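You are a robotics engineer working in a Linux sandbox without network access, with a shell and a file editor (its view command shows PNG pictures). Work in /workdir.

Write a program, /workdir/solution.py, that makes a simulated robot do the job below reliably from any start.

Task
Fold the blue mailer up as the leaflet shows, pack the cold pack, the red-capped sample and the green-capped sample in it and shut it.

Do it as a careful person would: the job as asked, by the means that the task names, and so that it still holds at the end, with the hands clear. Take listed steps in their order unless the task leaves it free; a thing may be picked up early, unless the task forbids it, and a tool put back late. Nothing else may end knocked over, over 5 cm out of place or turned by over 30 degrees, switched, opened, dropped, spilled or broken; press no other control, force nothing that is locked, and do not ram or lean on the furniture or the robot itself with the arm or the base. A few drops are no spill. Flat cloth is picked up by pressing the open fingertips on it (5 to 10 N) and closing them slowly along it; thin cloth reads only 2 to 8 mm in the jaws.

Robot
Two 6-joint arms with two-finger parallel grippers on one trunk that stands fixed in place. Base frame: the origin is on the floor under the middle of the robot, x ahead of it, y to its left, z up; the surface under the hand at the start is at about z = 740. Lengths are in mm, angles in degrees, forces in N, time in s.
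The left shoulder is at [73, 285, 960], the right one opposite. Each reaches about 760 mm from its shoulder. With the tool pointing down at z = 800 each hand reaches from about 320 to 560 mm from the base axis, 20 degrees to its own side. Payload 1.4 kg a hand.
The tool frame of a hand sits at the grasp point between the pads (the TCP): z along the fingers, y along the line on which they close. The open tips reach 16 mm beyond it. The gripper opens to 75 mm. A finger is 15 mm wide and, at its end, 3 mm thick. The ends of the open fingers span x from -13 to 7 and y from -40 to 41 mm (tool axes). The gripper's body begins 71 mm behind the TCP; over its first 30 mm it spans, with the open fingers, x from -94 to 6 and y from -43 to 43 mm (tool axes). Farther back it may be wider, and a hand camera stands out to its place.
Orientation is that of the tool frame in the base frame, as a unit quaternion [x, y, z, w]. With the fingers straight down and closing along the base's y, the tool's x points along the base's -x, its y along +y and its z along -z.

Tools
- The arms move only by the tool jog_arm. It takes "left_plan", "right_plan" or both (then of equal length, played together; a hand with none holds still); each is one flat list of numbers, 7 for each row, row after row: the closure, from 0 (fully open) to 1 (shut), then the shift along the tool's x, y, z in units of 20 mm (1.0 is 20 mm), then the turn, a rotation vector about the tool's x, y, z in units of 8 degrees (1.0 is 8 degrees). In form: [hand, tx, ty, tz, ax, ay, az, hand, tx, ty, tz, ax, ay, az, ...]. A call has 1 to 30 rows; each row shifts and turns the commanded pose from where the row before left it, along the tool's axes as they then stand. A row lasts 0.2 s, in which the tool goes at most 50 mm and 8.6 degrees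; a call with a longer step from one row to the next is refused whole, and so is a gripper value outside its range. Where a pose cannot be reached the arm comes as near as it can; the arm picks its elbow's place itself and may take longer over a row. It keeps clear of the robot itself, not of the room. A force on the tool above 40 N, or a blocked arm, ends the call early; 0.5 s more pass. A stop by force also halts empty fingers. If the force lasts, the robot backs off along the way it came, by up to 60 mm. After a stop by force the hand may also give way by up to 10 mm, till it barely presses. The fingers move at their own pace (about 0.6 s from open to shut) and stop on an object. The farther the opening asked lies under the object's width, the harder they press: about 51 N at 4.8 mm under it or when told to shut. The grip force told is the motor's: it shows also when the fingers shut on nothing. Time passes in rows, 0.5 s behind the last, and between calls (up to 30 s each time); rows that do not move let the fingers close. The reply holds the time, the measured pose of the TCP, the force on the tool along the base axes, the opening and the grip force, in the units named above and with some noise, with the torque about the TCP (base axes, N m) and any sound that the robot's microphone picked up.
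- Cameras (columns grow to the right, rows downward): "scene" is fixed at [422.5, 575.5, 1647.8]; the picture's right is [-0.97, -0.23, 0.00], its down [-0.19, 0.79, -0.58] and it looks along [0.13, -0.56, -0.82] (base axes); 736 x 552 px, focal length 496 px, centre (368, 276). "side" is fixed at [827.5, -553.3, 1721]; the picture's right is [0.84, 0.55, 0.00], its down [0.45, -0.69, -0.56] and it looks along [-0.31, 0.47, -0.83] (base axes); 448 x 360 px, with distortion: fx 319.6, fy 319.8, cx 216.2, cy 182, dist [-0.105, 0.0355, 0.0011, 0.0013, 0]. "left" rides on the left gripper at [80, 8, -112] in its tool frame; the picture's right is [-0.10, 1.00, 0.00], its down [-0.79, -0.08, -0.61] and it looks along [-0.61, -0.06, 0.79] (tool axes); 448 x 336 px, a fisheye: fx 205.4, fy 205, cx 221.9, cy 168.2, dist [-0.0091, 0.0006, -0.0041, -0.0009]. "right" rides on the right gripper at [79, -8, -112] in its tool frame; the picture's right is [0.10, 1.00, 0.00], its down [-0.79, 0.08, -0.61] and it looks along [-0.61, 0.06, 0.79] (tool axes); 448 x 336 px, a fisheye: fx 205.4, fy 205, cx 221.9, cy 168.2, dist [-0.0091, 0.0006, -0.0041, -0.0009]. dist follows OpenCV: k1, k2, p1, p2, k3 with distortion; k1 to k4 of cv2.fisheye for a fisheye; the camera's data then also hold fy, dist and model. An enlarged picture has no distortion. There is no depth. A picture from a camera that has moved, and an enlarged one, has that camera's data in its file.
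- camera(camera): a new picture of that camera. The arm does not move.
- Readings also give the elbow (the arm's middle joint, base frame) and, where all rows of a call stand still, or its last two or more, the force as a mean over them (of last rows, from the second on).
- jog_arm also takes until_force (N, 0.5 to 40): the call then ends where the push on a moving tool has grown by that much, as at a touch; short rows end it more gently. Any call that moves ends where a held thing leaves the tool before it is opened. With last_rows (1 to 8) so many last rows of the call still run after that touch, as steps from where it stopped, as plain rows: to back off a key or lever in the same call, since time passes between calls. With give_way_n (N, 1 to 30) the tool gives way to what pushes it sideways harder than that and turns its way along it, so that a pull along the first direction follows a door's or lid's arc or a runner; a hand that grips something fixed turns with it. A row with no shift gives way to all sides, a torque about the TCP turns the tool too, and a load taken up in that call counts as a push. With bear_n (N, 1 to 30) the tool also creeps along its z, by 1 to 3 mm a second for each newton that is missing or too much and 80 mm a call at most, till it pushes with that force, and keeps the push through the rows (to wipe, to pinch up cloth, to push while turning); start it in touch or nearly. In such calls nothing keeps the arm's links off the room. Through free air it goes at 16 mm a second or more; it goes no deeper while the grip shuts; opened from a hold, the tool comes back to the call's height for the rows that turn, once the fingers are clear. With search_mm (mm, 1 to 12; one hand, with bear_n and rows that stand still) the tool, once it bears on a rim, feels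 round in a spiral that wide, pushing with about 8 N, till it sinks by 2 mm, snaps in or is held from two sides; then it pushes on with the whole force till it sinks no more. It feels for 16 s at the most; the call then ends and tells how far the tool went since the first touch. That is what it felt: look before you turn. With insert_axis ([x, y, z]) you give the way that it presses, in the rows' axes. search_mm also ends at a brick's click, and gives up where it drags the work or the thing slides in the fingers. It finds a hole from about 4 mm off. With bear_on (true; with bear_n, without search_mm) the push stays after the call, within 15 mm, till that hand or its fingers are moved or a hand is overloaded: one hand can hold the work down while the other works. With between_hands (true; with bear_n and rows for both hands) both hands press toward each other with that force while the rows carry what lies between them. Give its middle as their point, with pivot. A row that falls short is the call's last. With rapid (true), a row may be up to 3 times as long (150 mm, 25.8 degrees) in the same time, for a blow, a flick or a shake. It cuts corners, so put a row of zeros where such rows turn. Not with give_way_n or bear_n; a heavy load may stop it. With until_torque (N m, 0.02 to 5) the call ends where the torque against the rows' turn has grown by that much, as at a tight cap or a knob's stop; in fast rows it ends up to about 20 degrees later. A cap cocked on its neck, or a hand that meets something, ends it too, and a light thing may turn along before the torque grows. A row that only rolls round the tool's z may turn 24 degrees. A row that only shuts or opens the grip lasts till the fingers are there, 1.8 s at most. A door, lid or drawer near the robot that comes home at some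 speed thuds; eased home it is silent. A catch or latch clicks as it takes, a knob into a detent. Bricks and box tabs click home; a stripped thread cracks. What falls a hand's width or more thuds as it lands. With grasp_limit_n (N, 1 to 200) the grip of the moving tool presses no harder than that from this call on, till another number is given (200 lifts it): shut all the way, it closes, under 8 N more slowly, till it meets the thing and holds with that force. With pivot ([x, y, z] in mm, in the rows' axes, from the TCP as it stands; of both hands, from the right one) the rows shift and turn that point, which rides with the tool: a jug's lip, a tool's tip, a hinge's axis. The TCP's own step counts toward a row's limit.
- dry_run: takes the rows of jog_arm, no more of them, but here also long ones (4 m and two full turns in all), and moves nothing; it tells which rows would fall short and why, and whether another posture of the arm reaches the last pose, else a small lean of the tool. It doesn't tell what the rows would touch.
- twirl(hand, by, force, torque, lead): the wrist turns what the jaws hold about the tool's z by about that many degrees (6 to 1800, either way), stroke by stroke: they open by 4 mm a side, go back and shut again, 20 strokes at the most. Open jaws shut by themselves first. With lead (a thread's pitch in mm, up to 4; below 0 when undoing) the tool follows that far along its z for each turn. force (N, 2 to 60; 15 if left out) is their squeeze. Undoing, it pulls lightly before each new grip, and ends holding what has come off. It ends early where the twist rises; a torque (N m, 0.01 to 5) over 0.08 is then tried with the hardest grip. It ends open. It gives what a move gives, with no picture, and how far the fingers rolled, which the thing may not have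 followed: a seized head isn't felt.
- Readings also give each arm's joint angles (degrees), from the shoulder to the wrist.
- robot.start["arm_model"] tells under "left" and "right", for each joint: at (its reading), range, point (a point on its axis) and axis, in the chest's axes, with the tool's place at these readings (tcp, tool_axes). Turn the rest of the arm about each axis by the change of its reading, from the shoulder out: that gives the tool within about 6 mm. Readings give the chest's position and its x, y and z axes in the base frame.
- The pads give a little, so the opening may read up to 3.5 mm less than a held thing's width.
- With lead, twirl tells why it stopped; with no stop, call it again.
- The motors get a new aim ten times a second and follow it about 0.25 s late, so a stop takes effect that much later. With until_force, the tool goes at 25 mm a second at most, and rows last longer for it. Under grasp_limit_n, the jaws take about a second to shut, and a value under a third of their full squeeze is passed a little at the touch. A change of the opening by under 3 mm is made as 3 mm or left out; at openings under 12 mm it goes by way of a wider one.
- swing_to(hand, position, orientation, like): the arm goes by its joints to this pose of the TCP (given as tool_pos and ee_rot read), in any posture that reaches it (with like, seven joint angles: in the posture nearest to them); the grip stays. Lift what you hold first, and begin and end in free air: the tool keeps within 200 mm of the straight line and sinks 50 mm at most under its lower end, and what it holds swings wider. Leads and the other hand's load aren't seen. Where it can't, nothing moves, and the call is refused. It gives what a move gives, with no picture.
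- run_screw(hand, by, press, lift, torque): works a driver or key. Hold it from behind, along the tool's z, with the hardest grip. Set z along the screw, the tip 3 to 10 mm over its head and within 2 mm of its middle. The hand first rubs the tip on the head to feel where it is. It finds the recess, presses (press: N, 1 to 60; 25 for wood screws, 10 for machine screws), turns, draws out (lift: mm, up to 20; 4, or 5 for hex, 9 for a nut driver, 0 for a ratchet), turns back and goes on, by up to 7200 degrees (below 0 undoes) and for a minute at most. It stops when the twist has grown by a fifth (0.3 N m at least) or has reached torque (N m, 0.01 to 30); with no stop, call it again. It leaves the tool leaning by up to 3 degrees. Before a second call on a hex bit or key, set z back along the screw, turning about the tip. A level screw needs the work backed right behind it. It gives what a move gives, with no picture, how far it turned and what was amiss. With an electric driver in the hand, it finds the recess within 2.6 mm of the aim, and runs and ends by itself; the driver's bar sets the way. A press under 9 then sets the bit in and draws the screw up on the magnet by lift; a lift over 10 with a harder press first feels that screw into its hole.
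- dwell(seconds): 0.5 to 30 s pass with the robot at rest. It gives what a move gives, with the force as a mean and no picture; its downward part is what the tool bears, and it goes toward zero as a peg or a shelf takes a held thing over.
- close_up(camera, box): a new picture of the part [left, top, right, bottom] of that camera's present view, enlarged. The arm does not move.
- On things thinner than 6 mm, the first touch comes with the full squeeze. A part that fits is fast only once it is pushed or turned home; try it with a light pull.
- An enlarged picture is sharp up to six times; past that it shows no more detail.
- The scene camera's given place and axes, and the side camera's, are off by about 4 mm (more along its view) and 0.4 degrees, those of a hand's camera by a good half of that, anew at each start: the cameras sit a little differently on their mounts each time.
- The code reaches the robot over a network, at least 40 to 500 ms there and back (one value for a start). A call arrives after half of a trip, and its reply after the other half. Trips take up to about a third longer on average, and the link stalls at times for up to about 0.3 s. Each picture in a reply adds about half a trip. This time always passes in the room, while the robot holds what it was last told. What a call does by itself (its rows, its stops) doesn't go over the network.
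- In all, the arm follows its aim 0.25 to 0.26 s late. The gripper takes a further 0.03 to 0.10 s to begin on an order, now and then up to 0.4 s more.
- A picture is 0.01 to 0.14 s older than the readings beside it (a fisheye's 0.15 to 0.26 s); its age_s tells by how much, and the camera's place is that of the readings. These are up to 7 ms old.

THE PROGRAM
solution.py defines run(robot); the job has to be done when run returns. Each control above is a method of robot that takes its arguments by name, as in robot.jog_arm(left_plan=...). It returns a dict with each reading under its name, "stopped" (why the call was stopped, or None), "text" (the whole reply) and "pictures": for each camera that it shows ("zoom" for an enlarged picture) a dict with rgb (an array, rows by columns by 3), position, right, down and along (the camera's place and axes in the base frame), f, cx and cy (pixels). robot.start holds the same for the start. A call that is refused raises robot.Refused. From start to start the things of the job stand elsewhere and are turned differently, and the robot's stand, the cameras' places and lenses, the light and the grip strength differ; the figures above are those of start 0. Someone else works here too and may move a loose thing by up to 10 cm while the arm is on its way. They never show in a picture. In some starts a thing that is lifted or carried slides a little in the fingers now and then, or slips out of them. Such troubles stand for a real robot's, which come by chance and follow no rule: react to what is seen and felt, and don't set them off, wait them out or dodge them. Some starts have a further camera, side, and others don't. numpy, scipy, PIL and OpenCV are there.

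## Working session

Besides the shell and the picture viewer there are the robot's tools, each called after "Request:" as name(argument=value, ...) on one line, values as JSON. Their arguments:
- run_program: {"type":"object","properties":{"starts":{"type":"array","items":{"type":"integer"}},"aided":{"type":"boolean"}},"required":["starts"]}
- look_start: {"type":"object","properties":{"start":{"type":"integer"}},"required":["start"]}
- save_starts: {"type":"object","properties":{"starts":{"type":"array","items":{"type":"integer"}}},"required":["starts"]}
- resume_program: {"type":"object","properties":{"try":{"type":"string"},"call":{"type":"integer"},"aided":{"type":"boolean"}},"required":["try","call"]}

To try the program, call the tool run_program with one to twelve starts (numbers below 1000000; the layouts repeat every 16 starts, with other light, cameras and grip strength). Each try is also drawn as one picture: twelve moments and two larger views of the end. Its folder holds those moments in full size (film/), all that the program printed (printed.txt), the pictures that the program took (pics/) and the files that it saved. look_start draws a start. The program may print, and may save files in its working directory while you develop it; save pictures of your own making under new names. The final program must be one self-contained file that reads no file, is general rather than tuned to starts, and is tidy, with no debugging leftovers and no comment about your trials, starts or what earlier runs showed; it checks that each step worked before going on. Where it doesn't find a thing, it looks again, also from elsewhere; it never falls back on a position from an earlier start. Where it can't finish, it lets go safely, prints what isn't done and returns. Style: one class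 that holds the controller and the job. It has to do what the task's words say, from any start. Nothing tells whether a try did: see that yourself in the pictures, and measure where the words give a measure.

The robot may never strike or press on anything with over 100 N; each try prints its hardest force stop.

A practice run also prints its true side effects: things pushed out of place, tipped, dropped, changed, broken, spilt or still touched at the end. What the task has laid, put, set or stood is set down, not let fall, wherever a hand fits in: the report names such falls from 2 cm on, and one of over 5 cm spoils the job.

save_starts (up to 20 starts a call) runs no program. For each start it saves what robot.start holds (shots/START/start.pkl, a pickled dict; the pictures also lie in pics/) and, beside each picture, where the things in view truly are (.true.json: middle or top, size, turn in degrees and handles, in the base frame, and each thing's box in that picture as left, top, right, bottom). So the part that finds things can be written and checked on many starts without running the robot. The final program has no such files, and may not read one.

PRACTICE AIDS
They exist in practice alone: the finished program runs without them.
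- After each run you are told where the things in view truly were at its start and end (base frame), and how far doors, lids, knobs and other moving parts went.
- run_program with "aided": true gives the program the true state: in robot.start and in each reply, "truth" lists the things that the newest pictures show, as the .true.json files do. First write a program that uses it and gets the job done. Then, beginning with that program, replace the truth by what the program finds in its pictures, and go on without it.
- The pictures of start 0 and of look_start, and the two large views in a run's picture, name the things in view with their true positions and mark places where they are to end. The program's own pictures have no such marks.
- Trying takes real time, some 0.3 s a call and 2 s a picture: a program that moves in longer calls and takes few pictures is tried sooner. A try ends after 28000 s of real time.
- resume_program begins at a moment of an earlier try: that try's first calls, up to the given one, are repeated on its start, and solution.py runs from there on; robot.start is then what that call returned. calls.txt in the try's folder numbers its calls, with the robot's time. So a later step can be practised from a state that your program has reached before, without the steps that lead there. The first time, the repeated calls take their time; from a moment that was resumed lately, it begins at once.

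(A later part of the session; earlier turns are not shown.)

```bash
cd /workdir; cat src/a_geometry.py src/b_arms.py
```

```text
"""Fold the blue mailer, pack the cold pack and both samples in it, and shut it.

Lengths are in mm, angles in degrees, forces in N and torques in N mm. The box frame has its origin on the table under
the middle of the mailer's floor, x toward the lid, y to the left and z up. The arms are soft, so each aim carries the
wrench that the hand is to exert there, and the command is set beyond the aim by as much as that wrench bends the arm.
"""
import re
from collections import namedtuple
from contextlib import suppress
from functools import lru_cache, partial
from operator import itemgetter

import cv2
import numpy as np
from numpy.linalg import norm
from scipy.optimize import least_squares
from scipy.spatial import cKDTree
from scipy.spatial.transform import Rotation

HANDS = ("left", "right")
SIDE = {"left": 1, "right": -1}
OTHER = {"left": "right", "right": "left"}
TABLE = 740.0
Aim = namedtuple("Aim", "tip axes gap wrench", defaults=(0, np.zeros(6)))


def vec(*values):
    return np.array(values, float)


def unit(v):
    return v / (norm(v, axis=-1, keepdims=True) + 1e-12)


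def dot(a, b):
    return np.sum(a * b, -1)


def cos(degrees):
    return np.cos(np.radians(degrees))


def sin(degrees):
    return np.sin(np.radians(degrees))


def turn(v):
    """Rotation matrix of a rotation vector in degrees."""
    return cv2.Rodrigues(np.radians(v))[0]


def turn_of(R):
    """Rotation vector, in degrees, of a matrix or a stack of them."""
    return np.degrees(Rotation.from_matrix(R).as_rotvec())


def about(axis, degrees):
    """Rotation, or a stack of them, about a coordinate axis."""
    i, j = (axis + 1) % 3, (axis + 2) % 3
    R = np.zeros(np.shape(degrees) + (3, 3))
    R[..., axis, axis] = 1
    R[..., i, i] = R[..., j, j] = cos(degrees)
    R[..., j, i], R[..., i, j] = sin(degrees), -sin(degrees)
    return R


def apply(R, v):
    return (R @ np.asarray(v, float)[..., None])[..., 0]


def between(make, *keys):
    """The aims that a function makes of values running evenly from each key to the next."""
    keys = np.array(keys, float)
    return [make(*(a + (b - a) * t)) for a, b in zip(keys, keys[1:]) for t in np.linspace(0, 1, 6)[1:]]


X, Y, Z = 0, 1, 2
AHEAD, LEFT, UP = np.eye(3)
DOWN = np.diag([-1.0, 1.0, -1.0])
TIP = vec(0, 0, 16)

# The arm with its upper arm upright and its forearm and tool pointing ahead.
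JOINT_AXES = (Z, Y, Y, Y, Z, X)
LINKS = vec([20, 0, 41], [0, 0, 264], [245, 0, 60], [74, 0, 0], [35.3, 0, 0], [131, 0, -44])
FLANGE = vec([0, 0, 1], [0, 1, 0], [-1, 0, 0])
LOW, HIGH = vec(-148, -88, -88, -88, -88, -118), vec(148, 118, 85, 88, 88, 118)
STIFFNESS = np.radians(vec(80, 80, 80, 10, 10, 10) * 1000)
# An arm's errors: joint offsets, shift and turn of its base, shift and turn of its camera, wrist sag and backlash.
USUAL_ERRORS = np.r_[np.zeros(18), .6, .18, .05, .08]
ERROR_SPREAD = np.r_[[3] * 6, [6] * 3, [1] * 3, [4] * 3, [.3] * 3, .4, .06, .04, .04]
BACKLASH = [19, 20, 20, 21, 21, 21]
USUAL_FRICTION = vec(.22, .9, .55, .5, .5, .45)
# The hand's corners must stay ahead of the trunk's beam or above it, and away from the shoulder.
BEAM_FRONT, BEAM_TOP, SHOULDER_RADIUS = 186, 892, 95
SHOULDER = {hand: vec(60, 300 * SIDE[hand], 960) for hand in HANDS}
CORNERS = vec([0, -35, 0], [0, 35, 0], [82, 0, -130], *[[x, y, -90] for x in (-94, 6) for y in (-43, 43)])

# Where the box stands best for folding (to either side of the middle) and for shutting.
WORK_PLACE, SHUT_PLACE = vec(415, 60), vec(450, -25)
# The things to pack: length, width and height.
PACK, RED, GREEN = "cold pack", "red-capped sample", "green-capped sample"
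SIZES = {PACK: (90, 52, 16), RED: (88, 46, 17), GREEN: (88, 46, 17)}
CARRIER = {PACK: "left", RED: "right", GREEN: "right"}
CARRY_PITCH, GRIP = 27, vec(-7, 0, 7)
SEEN, SEEN_IN_BOX = .55, .5

# Postures from which a hand overlooks the box, and those from which it views the flat blank: the place in the box frame
# (y toward the hand's own side), rise, roll and pitch.
PARKED, LOOKOUT = (0, 285, 150, 55, -10, 30), (-40, 235, 210, 65, 10, 20)
POSTURES = ((-40, 130, 130, 85, -20, 10), (-90, 170, 80, 60, 0, 10), (-70, 40, 100, 80, 0, 0), (-110, 30, 110, 65, -80, 10),
            (10, 90, 120, 85, 35, 10), (-80, 90, 100, 90, 0, 30), (20, 230, 90, 80, -50, 15), (-60, 40, 170, 70, -70, 30),
            (0, -10, 100, 70, 15, 5), (50, 150, 90, 60, -25, 0), (-80, 150, 150, 50, 0, 20), (-10, 290, 100, 90, -70, 20))


def forward(hand, q):
    """Nominal tool place and axes at joint angles (or a stack of them), with each joint's place and axis."""
    p, R, joints = SHOULDER[hand] - LINKS[0, 2] * UP + 0 * q[..., :3], np.eye(3), []
    for i, axis in enumerate(JOINT_AXES):
        R = R @ about(axis, q[..., i])
        joints.append((p, R[..., axis]))
        p = p + R @ LINKS[i]
    return p, R @ FLANGE, joints


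def inverse(hand, p, R):
    """Nominal joint angles of a tool pose (or a stack of them), and by how many degrees they keep within reach."""
    wrist = p - apply(R, (44, 0, 166.3)) - SHOULDER[hand]
    yaw = np.degrees(np.arctan2(wrist[..., 1], wrist[..., 0]))
    M = about(Z, -yaw) @ R @ FLANGE.T
    pitch = (np.degrees(np.arctan2(-M[..., 2, 0], M[..., 0, 0])) + 115) % 360 - 115
    sway = np.degrees(np.arcsin(np.clip(M[..., 1, 0], -1, 1)))
    roll = np.degrees(np.arctan2(-M[..., 1, 2], M[..., 1, 1]))
    out, up = norm(wrist[..., :2], axis=-1) - 20 - 74 * cos(pitch), wrist[..., 2] + 74 * sin(pitch)
    upper, fore = norm(LINKS[1]), norm(LINKS[2])
    stretch = (out ** 2 + up ** 2 - upper ** 2 - fore ** 2) / (2 * upper * fore)
    bend = np.degrees(np.arccos(np.clip(stretch, -1, 1)))
    shoulder = np.degrees(np.arctan2(out, up) - np.arctan2(fore * sin(bend), upper + fore * cos(bend)))
    elbow = bend - np.degrees(np.arctan2(LINKS[2, 0], LINKS[2, 2]))
    q = np.stack([yaw, shoulder, elbow, pitch - shoulder - elbow, sway, roll], -1)
    room = np.minimum(np.minimum(q - LOW, HIGH - q).min(-1), bend - 12 - 500 * np.maximum(stretch - 1, 0))
    return q, room


def levers(hand, q):
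    """Torque at each joint for each unit of force and torque at the fingertips."""
    p, R, joints = forward(hand, q)
    tip = p + apply(R, TIP)
    return np.stack([np.concatenate([np.cross(axis, tip - place), axis], -1) for place, axis in joints], -2)


def sag(hand, q):
    """How the gripper's weight loads the wrist's joints."""
    p, R, joints = forward(hand, q)
    weight, load = p + apply(R, (-40, 0, -90)), np.zeros(q.shape)
    for i in (3, 4):
        load[..., i] = dot(np.cross(weight - joints[i][0], -UP), joints[i][1]) / 150
    return load


def tool(along, camera):
    """Tool axes with the fingers along one direction and the camera toward another."""
    z = unit(vec(*along))
    x = unit(vec(*camera) - z * (vec(*camera) @ z))
    return np.array([x, np.cross(z, x), z]).T


def side_tool(side, rise, roll=0, pitch=0):
    """Tool axes that come in from one side at this rise; roll turns the camera inward, pitch points the fingers ahead."""
    return about(Y, -pitch) @ about(X, -side * (90 - rise)) @ about(Z, side * roll) @ DOWN


def extent(R, direction):
    """How far the shut fingertips stand out from their middle in a direction."""
    return 5.75 * abs(R[:, 0] @ direction) + 2 * abs(R[:, 1] @ direction)


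@lru_cache(None)
def hand_balls(hand, gap):
    """The gripper as balls (x, y, z, radius) in tool axes, from the fingertips."""
    balls = [(x, y, -90, 13) for x in np.linspace(-84, -4, 6) for y in np.linspace(-33, 33, 5)]
    balls += [(-44, 0, z, 30) for z in range(-116, -190, -18)]
    balls += [(x, 8 * SIDE[hand], -130, 7) for x in range(-10, 70, 10)] + [(82, 8 * SIDE[hand], -130, 17)]
    for back in (1, 7, 14, 22, 31, 41, 51, 61, 70):
        blade, half = np.interp(back, (0, 51, 61, 68), (-5.5, -52, -70, -95)), np.interp(back, (0, 29, 71), (1.5, 3, 11.5))
        for x in np.linspace(blade + half, 6 - half, 2 + int(-blade / 11)):
            balls += [(x, finger * (gap / 2 + half), -back, half) for finger in (1, -1)]
    return np.array(balls)


# The blank as it lies flat: each panel's parent, its crease (a point and the axis) and its outline, counterclockwise.
PANELS = {
    "floor": (None, None, None, [(-61.5, -98.3), (61.5, -98.3), (61.5, 98.3), (-61.5, 98.3)]),
    "front": ("floor", (-61.5, 0), (0, 1), [(-61.5, 95.6), (-134.4, 95.6), (-134.4, 11), (-126.6, 7.8), (-123.4, 0),
                                            (-126.6, -7.8), (-134.4, -11), (-134.4, -95.6), (-61.5, -95.6)]),
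    "back": ("floor", (61.5, 0), (0, -1), [(61.5, -95.6), (134.5, -95.6), (134.5, 95.6), (61.5, 95.6)]),
    "lid": ("back", (134.5, 0), (0, -1), [(134.5, -88), (255.5, -88), (255.5, 88), (134.5, 88)]),
    "tuck": ("lid", (255.5, 0), (0, -1), [(255.5, -83.6), (300, -83.6), (316, -77), (322.4, -61), (322.4, 61), (316, 77),
                                          (300, 83.6), (255.5, 83.6)]),
    **{(name, side): (parent if parent in ("floor", "front", "back", "lid") else (parent, side), (0, y * side), (side, 0),
                      [(u, v * side) for u, v in outline[::side]])
       for side in (1, -1) for name, parent, y, outline in (
           ("front ear", "front", 95, [(-65, 95), (-69, 152.4), (-116, 152.4), (-130.4, 127.6), (-132.8, 95)]),
           ("back ear", "back", 95, [(132.8, 95), (130.4, 127.6), (116, 152.4), (69, 152.4), (65, 95)]),
           ("wing", "lid", 88, [(248.8, 88), (226.8, 152.4), (189.6, 152.4), (167, 135.6), (151, 119.6), (142, 105.6),
                                (138.4, 88)]),
           ("outer", "floor", 98.3, [(62.8, 98.3), (62.8, 171.3), (-62.8, 171.3), (-62.8, 98.3)]),
           ("top", "outer", 171.3, [(60, 171.3), (60, 178), (-60, 178), (-60, 171.3)]),
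           ("inner", "top", 178, [(59, 178), (56, 250), (44, 250), (44, 253), (21, 253), (21, 250), (-21, 250), (-21, 253),
                                  (-44, 253), (-44, 250), (-56, 250), (-59, 178)]))}}
NAMES = list(PANELS)
CHART_CORNER = vec(-140, -260)


def lie(panel, folds):
    """Rotation and shift that take a panel's middle plane from the flat blank to its place in the box frame."""
    parent, point, axis, _ = PANELS[panel]
    if parent is None:
        return np.eye(3), vec(0, 0, 1.5)
    R, shift = lie(parent, folds)
    Q, point = turn(vec(*axis, 0) * folds.get(panel, 0)), vec(*point, 0)
    return R @ Q, shift + R @ (point - Q @ point)


def folded(folds):
    """The rotations and the shifts of all panels."""
    return tuple(map(np.array, zip(*(lie(panel, folds) for panel in NAMES))))


def crease(stiffness, angle, rest=0):
    """Torque that holds a crease at an angle."""
    return stiffness * max(0, min(angle - rest, .38 * angle + 3.5))


def chart():
    """A map of the flat blank, in millimetres, of the panel that each point belongs to."""
    owner = np.full((520, 470), -1, np.int16)
    for k, panel in enumerate(NAMES):
        cv2.fillPoly(owner, [np.round((PANELS[panel][3] - CHART_CORNER - .5) * 8).astype(np.int32)], k, shift=3)
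    return owner


CHART = chart()


def owner(points):
    cell = np.clip(points[..., :2] - CHART_CORNER, 0, (469, 519)).astype(int)
    return CHART[cell[..., 1], cell[..., 0]]


def rims(spacing=7):
    """Points along all outlines: their panels, places, outward directions, and whether the card is cut there."""
    found = []
    for k, panel in enumerate(NAMES):
        corners = [vec(*corner, 0) for corner in PANELS[panel][3]]
        joined = [i for i, name in enumerate(NAMES) if name == PANELS[panel][0] or PANELS[name][0] == panel]
        for a, b in zip(corners, corners[1:] + corners[:1]):
            count, out = round(norm(b - a) / spacing), unit(np.cross(b - a, UP))
            for i in range(count):
                point = a + (b - a) * (i + .5) / count
                found.append((k, point, out, owner(point + 2 * out) not in joined))
    return tuple(map(np.array, zip(*found)))


RIM_PANEL, RIM_POINT, RIM_OUT, RIM_CUT = rims()
FACE_POINT = np.array([p for p in np.mgrid[-131:322:9, -247:250:9, 0:1].reshape(3, -1).T if owner(p) >= 0], float)
FACE_PANEL = owner(FACE_POINT)


def first_hit(eye, points, turns, shifts):
    """Where the rays from an eye to points first meet a panel, as a share of the way there; infinite if nowhere."""
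    start, way = np.einsum("kji,kj->ki", turns, eye - shifts)[:, None], (points - eye) @ turns
    share = -start[..., 2] / (way[..., 2] + 1e-9)
    met = (owner(start + share[..., None] * way) == np.arange(len(NAMES))[:, None]) & (share > 0)
    return np.where(met, share, np.inf).min(0)


def footprint(name):
    """Points that cover a thing's place on the table, from its middle."""
    return np.mgrid[-.5:.5:13j, -.5:.5:7j, 0:1].reshape(3, -1).T * SIZES[name]


@lru_cache(None)
def stencils(name, yaw):
    """Weights, 2 mm to the cell, for a thing's shape against its surroundings and for where its colour lies."""
    u, v = np.tensordot(about(Z, -yaw)[:2, :2], np.mgrid[-60:61:2, -60:61:2][::-1], 1)
    length, width, _ = SIZES[name]

    def block(start, end, half, more=0):
        return np.clip((np.minimum(np.minimum(u - start, end - u), half - abs(v)) + more) / 3 + .5, 0, 1)

    parts = [(-length / 2, length / 2, width / 2)] if name == PACK else [(-length / 2, 26, width / 2), (26, length / 2, 10)]
    shape, wider = (np.max([block(*part, more) for part in parts], 0) for more in (0, 6))
    mark = block(*parts[-1], -2)
    return np.float32(shape / shape.sum() - .8 * (wider - shape) / (wider - shape).sum()), np.float32(mark / mark.sum())


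def project(lens, seen):
    """Pixels of points given in a camera's axes."""
    if lens.get("model") == "fisheye":
        radius = norm(seen[..., :2], axis=-1) + 1e-9
        angle = np.minimum(np.arctan2(radius, seen[..., 2]), 1.6)
        scale = angle * np.polyval([*lens["dist"][::-1], 1], angle ** 2) / radius
    else:
        scale = 1 / np.maximum(seen[..., 2], 1)
    return seen[..., :2] * scale[..., None] * (lens["f"], lens.get("fy", lens["f"])) + (lens["cx"] - .5, lens["cy"] - .5)


def sample(image, pixels):
    """An image's values at rows of pixels; zero outside it."""
    return cv2.remap(image, pixels.astype(np.float32), None, cv2.INTER_LINEAR)


class Mailer:
    """The controller of both arms, the tracker of the mailer, and the job."""

    def __init__(self, robot):
        self.robot, self.now, self.sounds = robot, robot.start, ""
        self.errors = {hand: USUAL_ERRORS.copy() for hand in HANDS}
        self.friction = {hand: USUAL_FRICTION.copy() for hand in HANDS}
        self.droop = {hand: np.zeros(6) for hand in HANDS}
        self.command, self.wanted, self.slip, self.goal, self.mount = {}, {}, {}, {}, {}
        self.centre, self.yaw, self.folds = vec(400, 0, TABLE), 0.0, dict.fromkeys(NAMES[1:], 0.0)
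        self.near = self.far = self.load = self.calibrated = None
        self.things, self.packed = {}, {}
        for hand in HANDS:
            self.settle(hand, 75)
            (p, R), picture = self.reading(hand), robot.start["pictures"][hand]
            self.mount[hand] = (R.T @ (picture["position"] - p) - TIP,
                                R.T @ np.array([picture[axis] for axis in ("right", "down", "along")]).T)

    # The arms

    def reading(self, hand):
        return vec(*self.now[hand + "_tool_pos"]), Rotation.from_quat(self.now[hand + "_ee_rot"]).as_matrix()

    def angles(self, hand):
        return inverse(hand, *self.reading(hand))[0]

    def opening(self, hand):
        return self.now[hand + "_finger_gap"]

    def model(self, hand, q, slip, errors=None):
        """Where the fingertips and the tool's axes truly are at joint readings q, reached in the directions of slip."""
        e = self.errors[hand] if errors is None else errors
        p, R, _ = forward(hand, q + e[:6] + e[18] * sag(hand, q) - slip * e[BACKLASH])
        Q, middle = turn(e[9:12]), vec(400, 0, TABLE)
        return apply(Q, p + apply(R, TIP) - middle) + middle + e[6:9], Q @ R

    def pose(self, hand):
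        return self.model(hand, self.angles(hand), self.slip[hand])

    def solve(self, hand, aims):
        """Joint readings that put a hand at aims, and the room that they leave to its limits and to the trunk."""
        tips, axes, e = np.array([aim.tip for aim in aims]), np.array([aim.axes for aim in aims]), self.errors[hand]
        Q, middle = turn(e[9:12]), vec(400, 0, TABLE)
        q, room = inverse(hand, (tips - apply(axes, TIP) - middle - e[6:9]) @ Q + middle, Q.T @ axes)
        q = q - e[:6] - e[18] * sag(hand, q)
        p, R, _ = forward(hand, q)
        corners = p[:, None] + (CORNERS + TIP) @ R.transpose(0, 2, 1)
        beam = np.maximum(corners[..., 0] - BEAM_FRONT, corners[..., 2] - BEAM_TOP).min(1)
        shoulder = norm(corners - SHOULDER[hand], axis=2).min(1) - SHOULDER_RADIUS
        return q, np.min([room + 8, inverse(hand, p, R)[1], beam / 2, shoulder / 2], 0)

    def room(self, hand, *aims):
        return self.solve(hand, aims)[1].min()

    def settle(self, hand, gap):
        """Take the measured pose for the commanded one, as the robot does after a stop."""
        self.command[hand], self.wanted[hand], self.slip[hand] = self.reading(hand), self.angles(hand), np.zeros(6)
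        self.goal[hand] = Aim(*self.pose(hand), gap)

    def renew_command(self, hand):
        """After a row that fell short the commanded pose is unknown: have it set to the measured one."""
        self.now = self.robot.swing_to(hand=hand, position=self.now[hand + "_tool_pos"], orientation=self.now[hand + "_ee_rot"],
                                       like=self.now[hand + "_joint angles"])

    def spaced(self, speed, paths):
        """Paths of aims cut into equally many steps, each short enough for one row."""
        last, steps = self.goal, {hand: [] for hand in paths}
        for k in range(max(map(len, paths.values()))):
            ahead = {hand: path[min(k, len(path) - 1)] for hand, path in paths.items()}
            swing = {hand: turn_of(last[hand].axes.T @ ahead[hand].axes) for hand in paths}
            count = max(int(np.ceil(max(norm(ahead[hand].tip - last[hand].tip) / (speed * .2), .5,
                                        norm(ahead[hand].wrench[:3] - last[hand].wrench[:3]) / 2.5,
                                        norm(swing[hand]) / min(6, speed / 5)) - 1e-6)) for hand in paths)
            for hand in paths:
                a, b = last[hand], ahead[hand]
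                steps[hand] += [Aim(a.tip + (b.tip - a.tip) * t, a.axes @ turn(swing[hand] * t), a.gap + (b.gap - a.gap) * t,
                                    a.wrench + (b.wrench - a.wrench) * t) for t in np.arange(1, count + 1) / count]
            last = ahead
        return steps

    def rows(self, hand, aims):
        """One row for each aim, allowing for the wrench and the joints' friction, each with the state that it leaves."""
        q, room = self.solve(hand, aims)
        if room.min() < -4:
            raise RuntimeError(f"the {hand} hand cannot reach {aims[room.argmin()].tip.round()}")
        q = q + apply(levers(hand, q), [aim.wrench for aim in aims]) / STIFFNESS
        wanted, slip, (p, R), rows = self.wanted[hand], self.slip[hand], self.command[hand], []
        for angles, aim in zip(q, aims):
            slip, wanted = np.clip(slip + (angles - wanted) / .15, -1, 1), angles
            beyond = slip * (self.friction[hand] + self.errors[hand][BACKLASH]) + self.droop[hand]
            place, axes, _ = forward(hand, np.clip(angles + beyond, LOW, HIGH))
            shift, swing = R.T @ (place - p), turn_of(R.T @ axes)
            shift, swing = unit(shift) * min(norm(shift), 49), unit(swing) * min(norm(swing), 8.5)
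            p, R = p + R @ shift, R @ turn(swing)
            rows.append(([1 - aim.gap / 75, *shift / 20, *swing / 8], (wanted, slip, (p, R), aim)))
        return rows

    def move(self, speed, paths, grip=None, stops=3):
        """Take hands through their paths of aims; after a stop, go on from where they are."""
        steps = self.spaced(speed, paths)
        plans = {hand: self.rows(hand, aims) for hand, aims in steps.items()}
        count = len(next(iter(plans.values())))
        size = int(np.ceil(count / np.ceil(count / 30)))
        for first in range(0, count, size):
            part = {hand: rows[first:first + size] for hand, rows in plans.items()}
            call = {hand + "_plan": [float(x) for row, _ in rows for x in row] for hand, rows in part.items()}
            self.now = self.robot.jog_arm(**call, **({"grasp_limit_n": grip} if grip else {}))
            self.sounds += "".join(re.findall("heard:.*", self.now["text"]))
            stopped, short = self.now["stopped"], "".join(re.findall("out of reach.*", self.now["text"]))
            if stopped or short:
                row = re.search(r"row (\d+)", stopped or short)
                done = min(count - 1, first + (int(row[1]) - bool(stopped) if row else 0))
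                rest = {hand: steps[hand][done:] if hand in steps else [self.goal[hand]] for hand in (HANDS if stopped else steps)}
                for hand, aims in rest.items():
                    if not stopped:
                        self.renew_command(hand)
                    self.settle(hand, aims[0].gap)
                if stops:
                    return self.move(speed, rest, grip, stops - 1)
                if any(norm(aims[-1].tip - self.goal[hand].tip) > 15 for hand, aims in rest.items()):
                    raise RuntimeError(f"an arm cannot go on ({stopped or short})")
                return
            for hand, rows in part.items():
                self.wanted[hand], self.slip[hand], self.command[hand], self.goal[hand] = rows[-1][1]

    def go(self, hand, speed, *aims, grip=None):
        self.move(speed, {hand: aims}, grip)

    def braced(self, hand, speed, *aims):
        """Move one hand while the other, which holds the box down, takes up its push."""
        held = self.goal[OTHER[hand]]
        self.move(speed, {hand: aims, OTHER[hand]: [held._replace(wrench=np.r_[-.8 * aim.wrench[:2], held.wrench[2:]])
                                                    for aim in aims]})

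    def press_to(self, hand, aim, direction):
        """Push harder or softer along a direction until the fingertips are at the aim."""
        direction = self.axes @ direction
        for _ in range(3):
            short = (aim.tip - self.pose(hand)[0]) @ direction
            if abs(short) < 1:
                break
            lever = levers(hand, self.angles(hand))[:, :3] @ direction
            more = np.clip(short / np.radians(lever @ (lever / STIFFNESS)), -2, 2)
            aim = aim._replace(wrench=aim.wrench + np.r_[direction * more, 0, 0, 0])
            self.braced(hand, 60, aim)

    def wait(self, seconds):
        self.now = self.robot.dwell(seconds=seconds)
        self.sounds += "".join(re.findall("heard:.*", self.now["text"]))

    def pinch(self, aims, grip=30):
        """Shut hands at their aims, and tell whether each has card between its fingers."""
        self.move(40, {hand: [aim] for hand, aim in aims.items()}, grip)
        self.wait(.6)
        return all(.8 < self.opening(hand) < 7 for hand in aims)

    def let_go(self, hand, gap, back=45):
        """Take the load off a hand, open it, and draw it back along its fingers."""
        self.go(hand, 60, self.shifted(hand), *[self.shifted(hand, gap=gap)] * 4, self.shifted(hand, back=back, gap=gap))

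    def lift_off(self, hand, height=14):
        self.go(hand, 60, self.shifted(hand), self.shifted(hand, UP * height))

    # Aims and routes

    @property
    def axes(self):
        return about(Z, self.yaw)

    def at(self, place, axes, gap=0, force=(0, 0, 0), torque=(0, 0, 0), finger=0):
        """An aim given in the box frame; with finger 1 or -1 the place is that of one fingertip."""
        offset = axes[:, 1] * finger * gap / 2
        wrench = np.r_[self.axes @ force, self.axes @ (torque + np.cross(offset, force))]
        return Aim(self.centre + self.axes @ (place - offset), self.axes @ axes, gap, wrench)

    def shifted(self, hand, shift=(0, 0, 0), back=0, gap=None):
        """A hand's present aim without its wrench, shifted in the box's axes and drawn back along the fingers."""
        tip, axes, present, _ = self.goal[hand]
        return Aim(tip + self.axes @ shift - axes[:, 2] * back, axes, present if gap is None else gap)

    def eased(self, hand, aim):
        """An aim, with the fingers leaning away from the shoulder as far as it takes to reach it."""
        axis = unit(np.cross(aim.tip - SHOULDER[hand], UP))
        aims = [aim._replace(axes=turn(axis * lean) @ aim.axes) for lean in range(0, 60, 3)]
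        return aims[np.argmax(np.minimum(self.solve(hand, aims)[1], 9))]

    def easiest(self, hand, make, choices):
        """The first choice whose aims are well within reach, or else the one that leaves the most room."""
        return max(choices, key=lambda choice: min(12, self.room(hand, *make(choice))))

    def balls(self, hand, aims, arm=True):
        """The gripper, and the arm, at each of some aims as balls: their middles and radii."""
        local = [hand_balls(hand, 3 * round(aim.gap / 3)) for aim in aims]
        middles, radii = np.array([aim.tip + ball[:, :3] @ aim.axes.T for aim, ball in zip(aims, local)]), local[0][:, 3]
        if arm:
            joints = forward(hand, self.solve(hand, aims)[0])[2]
            places = [place[:, None] for place, _ in joints[1:5]] + [(joints[4][0] + 78 * joints[4][1])[:, None]]
            share = np.linspace(0, 1, 9)[:, None]
            middles = np.concatenate([middles, *(a + (b - a) * share for a, b in zip(places, places[1:]))], 1)
            radii = np.r_[radii, [40] * 27, [35] * 9]
        return middles, radii

    def clearance(self, hand, aims):
        """How far a hand at each of some aims keeps from the box and the table, and a third as far from the other arm."""
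        turns, shifts = folded(self.folds)
        card = self.centre + (apply(turns[FACE_PANEL], FACE_POINT) + shifts[FACE_PANEL]) @ self.axes.T
        middles, radii = self.balls(hand, aims)
        (others,), other_radii = self.balls(OTHER[hand], [self.goal[OTHER[hand]]])
        gaps = [cKDTree(card).query(middles)[0] - 3 - radii, middles[..., 2] - TABLE - radii]
        for group in (other_radii < 20, other_radii >= 20):
            apart, nearest = cKDTree(others[group]).query(middles)
            gaps.append((apart - other_radii[group][nearest] - radii) / 3)
        return np.min(gaps, (0, 2))

    def leg(self, hand, a, b):
        """Aims from a to b with the joints turning evenly, and the fingertips on a straight line where that is in reach."""
        p, q = self.solve(hand, (a, b))[0]
        shares = np.linspace(0, 1, 2 + int(max(abs(q - p).max() / 6, norm(b.tip - a.tip) / 25)))[1:-1]
        curved = [Aim(*self.model(hand, p + (q - p) * t, np.zeros(6)), a.gap + (b.gap - a.gap) * t) for t in shares] + [b]
        straight = [aim._replace(tip=a.tip + (b.tip - a.tip) * t) for t, aim in zip(shares, curved)] + [b]
        return straight if self.room(hand, *straight) >= min(2, self.room(hand, a, b)) else curved

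    def travel(self, hand, aim, speed=250, margin=18):
        """Go through free air to an aim, by the first of several routes that keeps clear of everything."""
        if self.goal[hand].wrench[2] < -3:
            self.lift_off(hand)
        start, best = self.shifted(hand), (-np.inf, None)
        ends, room = np.minimum(self.clearance(hand, (start, aim)) - 3, margin), min(2, self.room(hand, start, aim))
        for height, out in ((0, 0), (70, 0), (110, 0), (150, 0), (150, 170), (190, 0), (110, 260), (190, 260), (240, 170), (300, 0)):
            over = []
            for end in (start, aim):
                aside = max(0, out - (end.tip - self.centre)[1] * SIDE[hand]) * SIDE[hand] if out else 0
                over.append(self.eased(hand, end._replace(tip=end.tip + (0, aside, max(0, TABLE + height - end.tip[2])))))
            for stops in ([start, *over, aim], [start, over[1], aim], [start, over[0], aim])[:3 if height else 1]:
                route = [step for a, b in zip(stops, stops[1:]) if norm(b.tip - a.tip) > 1 or b is aim
                         for step in self.leg(hand, a, b)]
                tips = np.array([step.tip for step in route])
                needed = np.minimum(*(least + norm(tips - end.tip, axis=1) / 6 for least, end in zip(ends, (start, aim))))
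                spare = min((self.clearance(hand, route) - np.minimum(needed, margin)).min(), 6 * (self.room(hand, *route) - room))
                best = max(best, (spare, route), key=lambda pair: pair[0])
                if spare >= 0:
                    return self.go(hand, speed, *route)
        if best[0] < -12:
            raise RuntimeError(f"the {hand} hand finds no free way to {aim.tip.round()}")
        self.go(hand, speed / 2, *best[1])

    def park(self, hand, posture=PARKED):
        """Put a hand out of the way, where its camera overlooks the box."""
        tip = self.centre + vec(*posture[:3]) * (1, SIDE[hand], 1)
        if norm(tip - self.goal[hand].tip) > 15:
            self.travel(hand, self.eased(hand, Aim(tip, side_tool(SIDE[hand], *posture[3:]), self.goal[hand].gap)))
```

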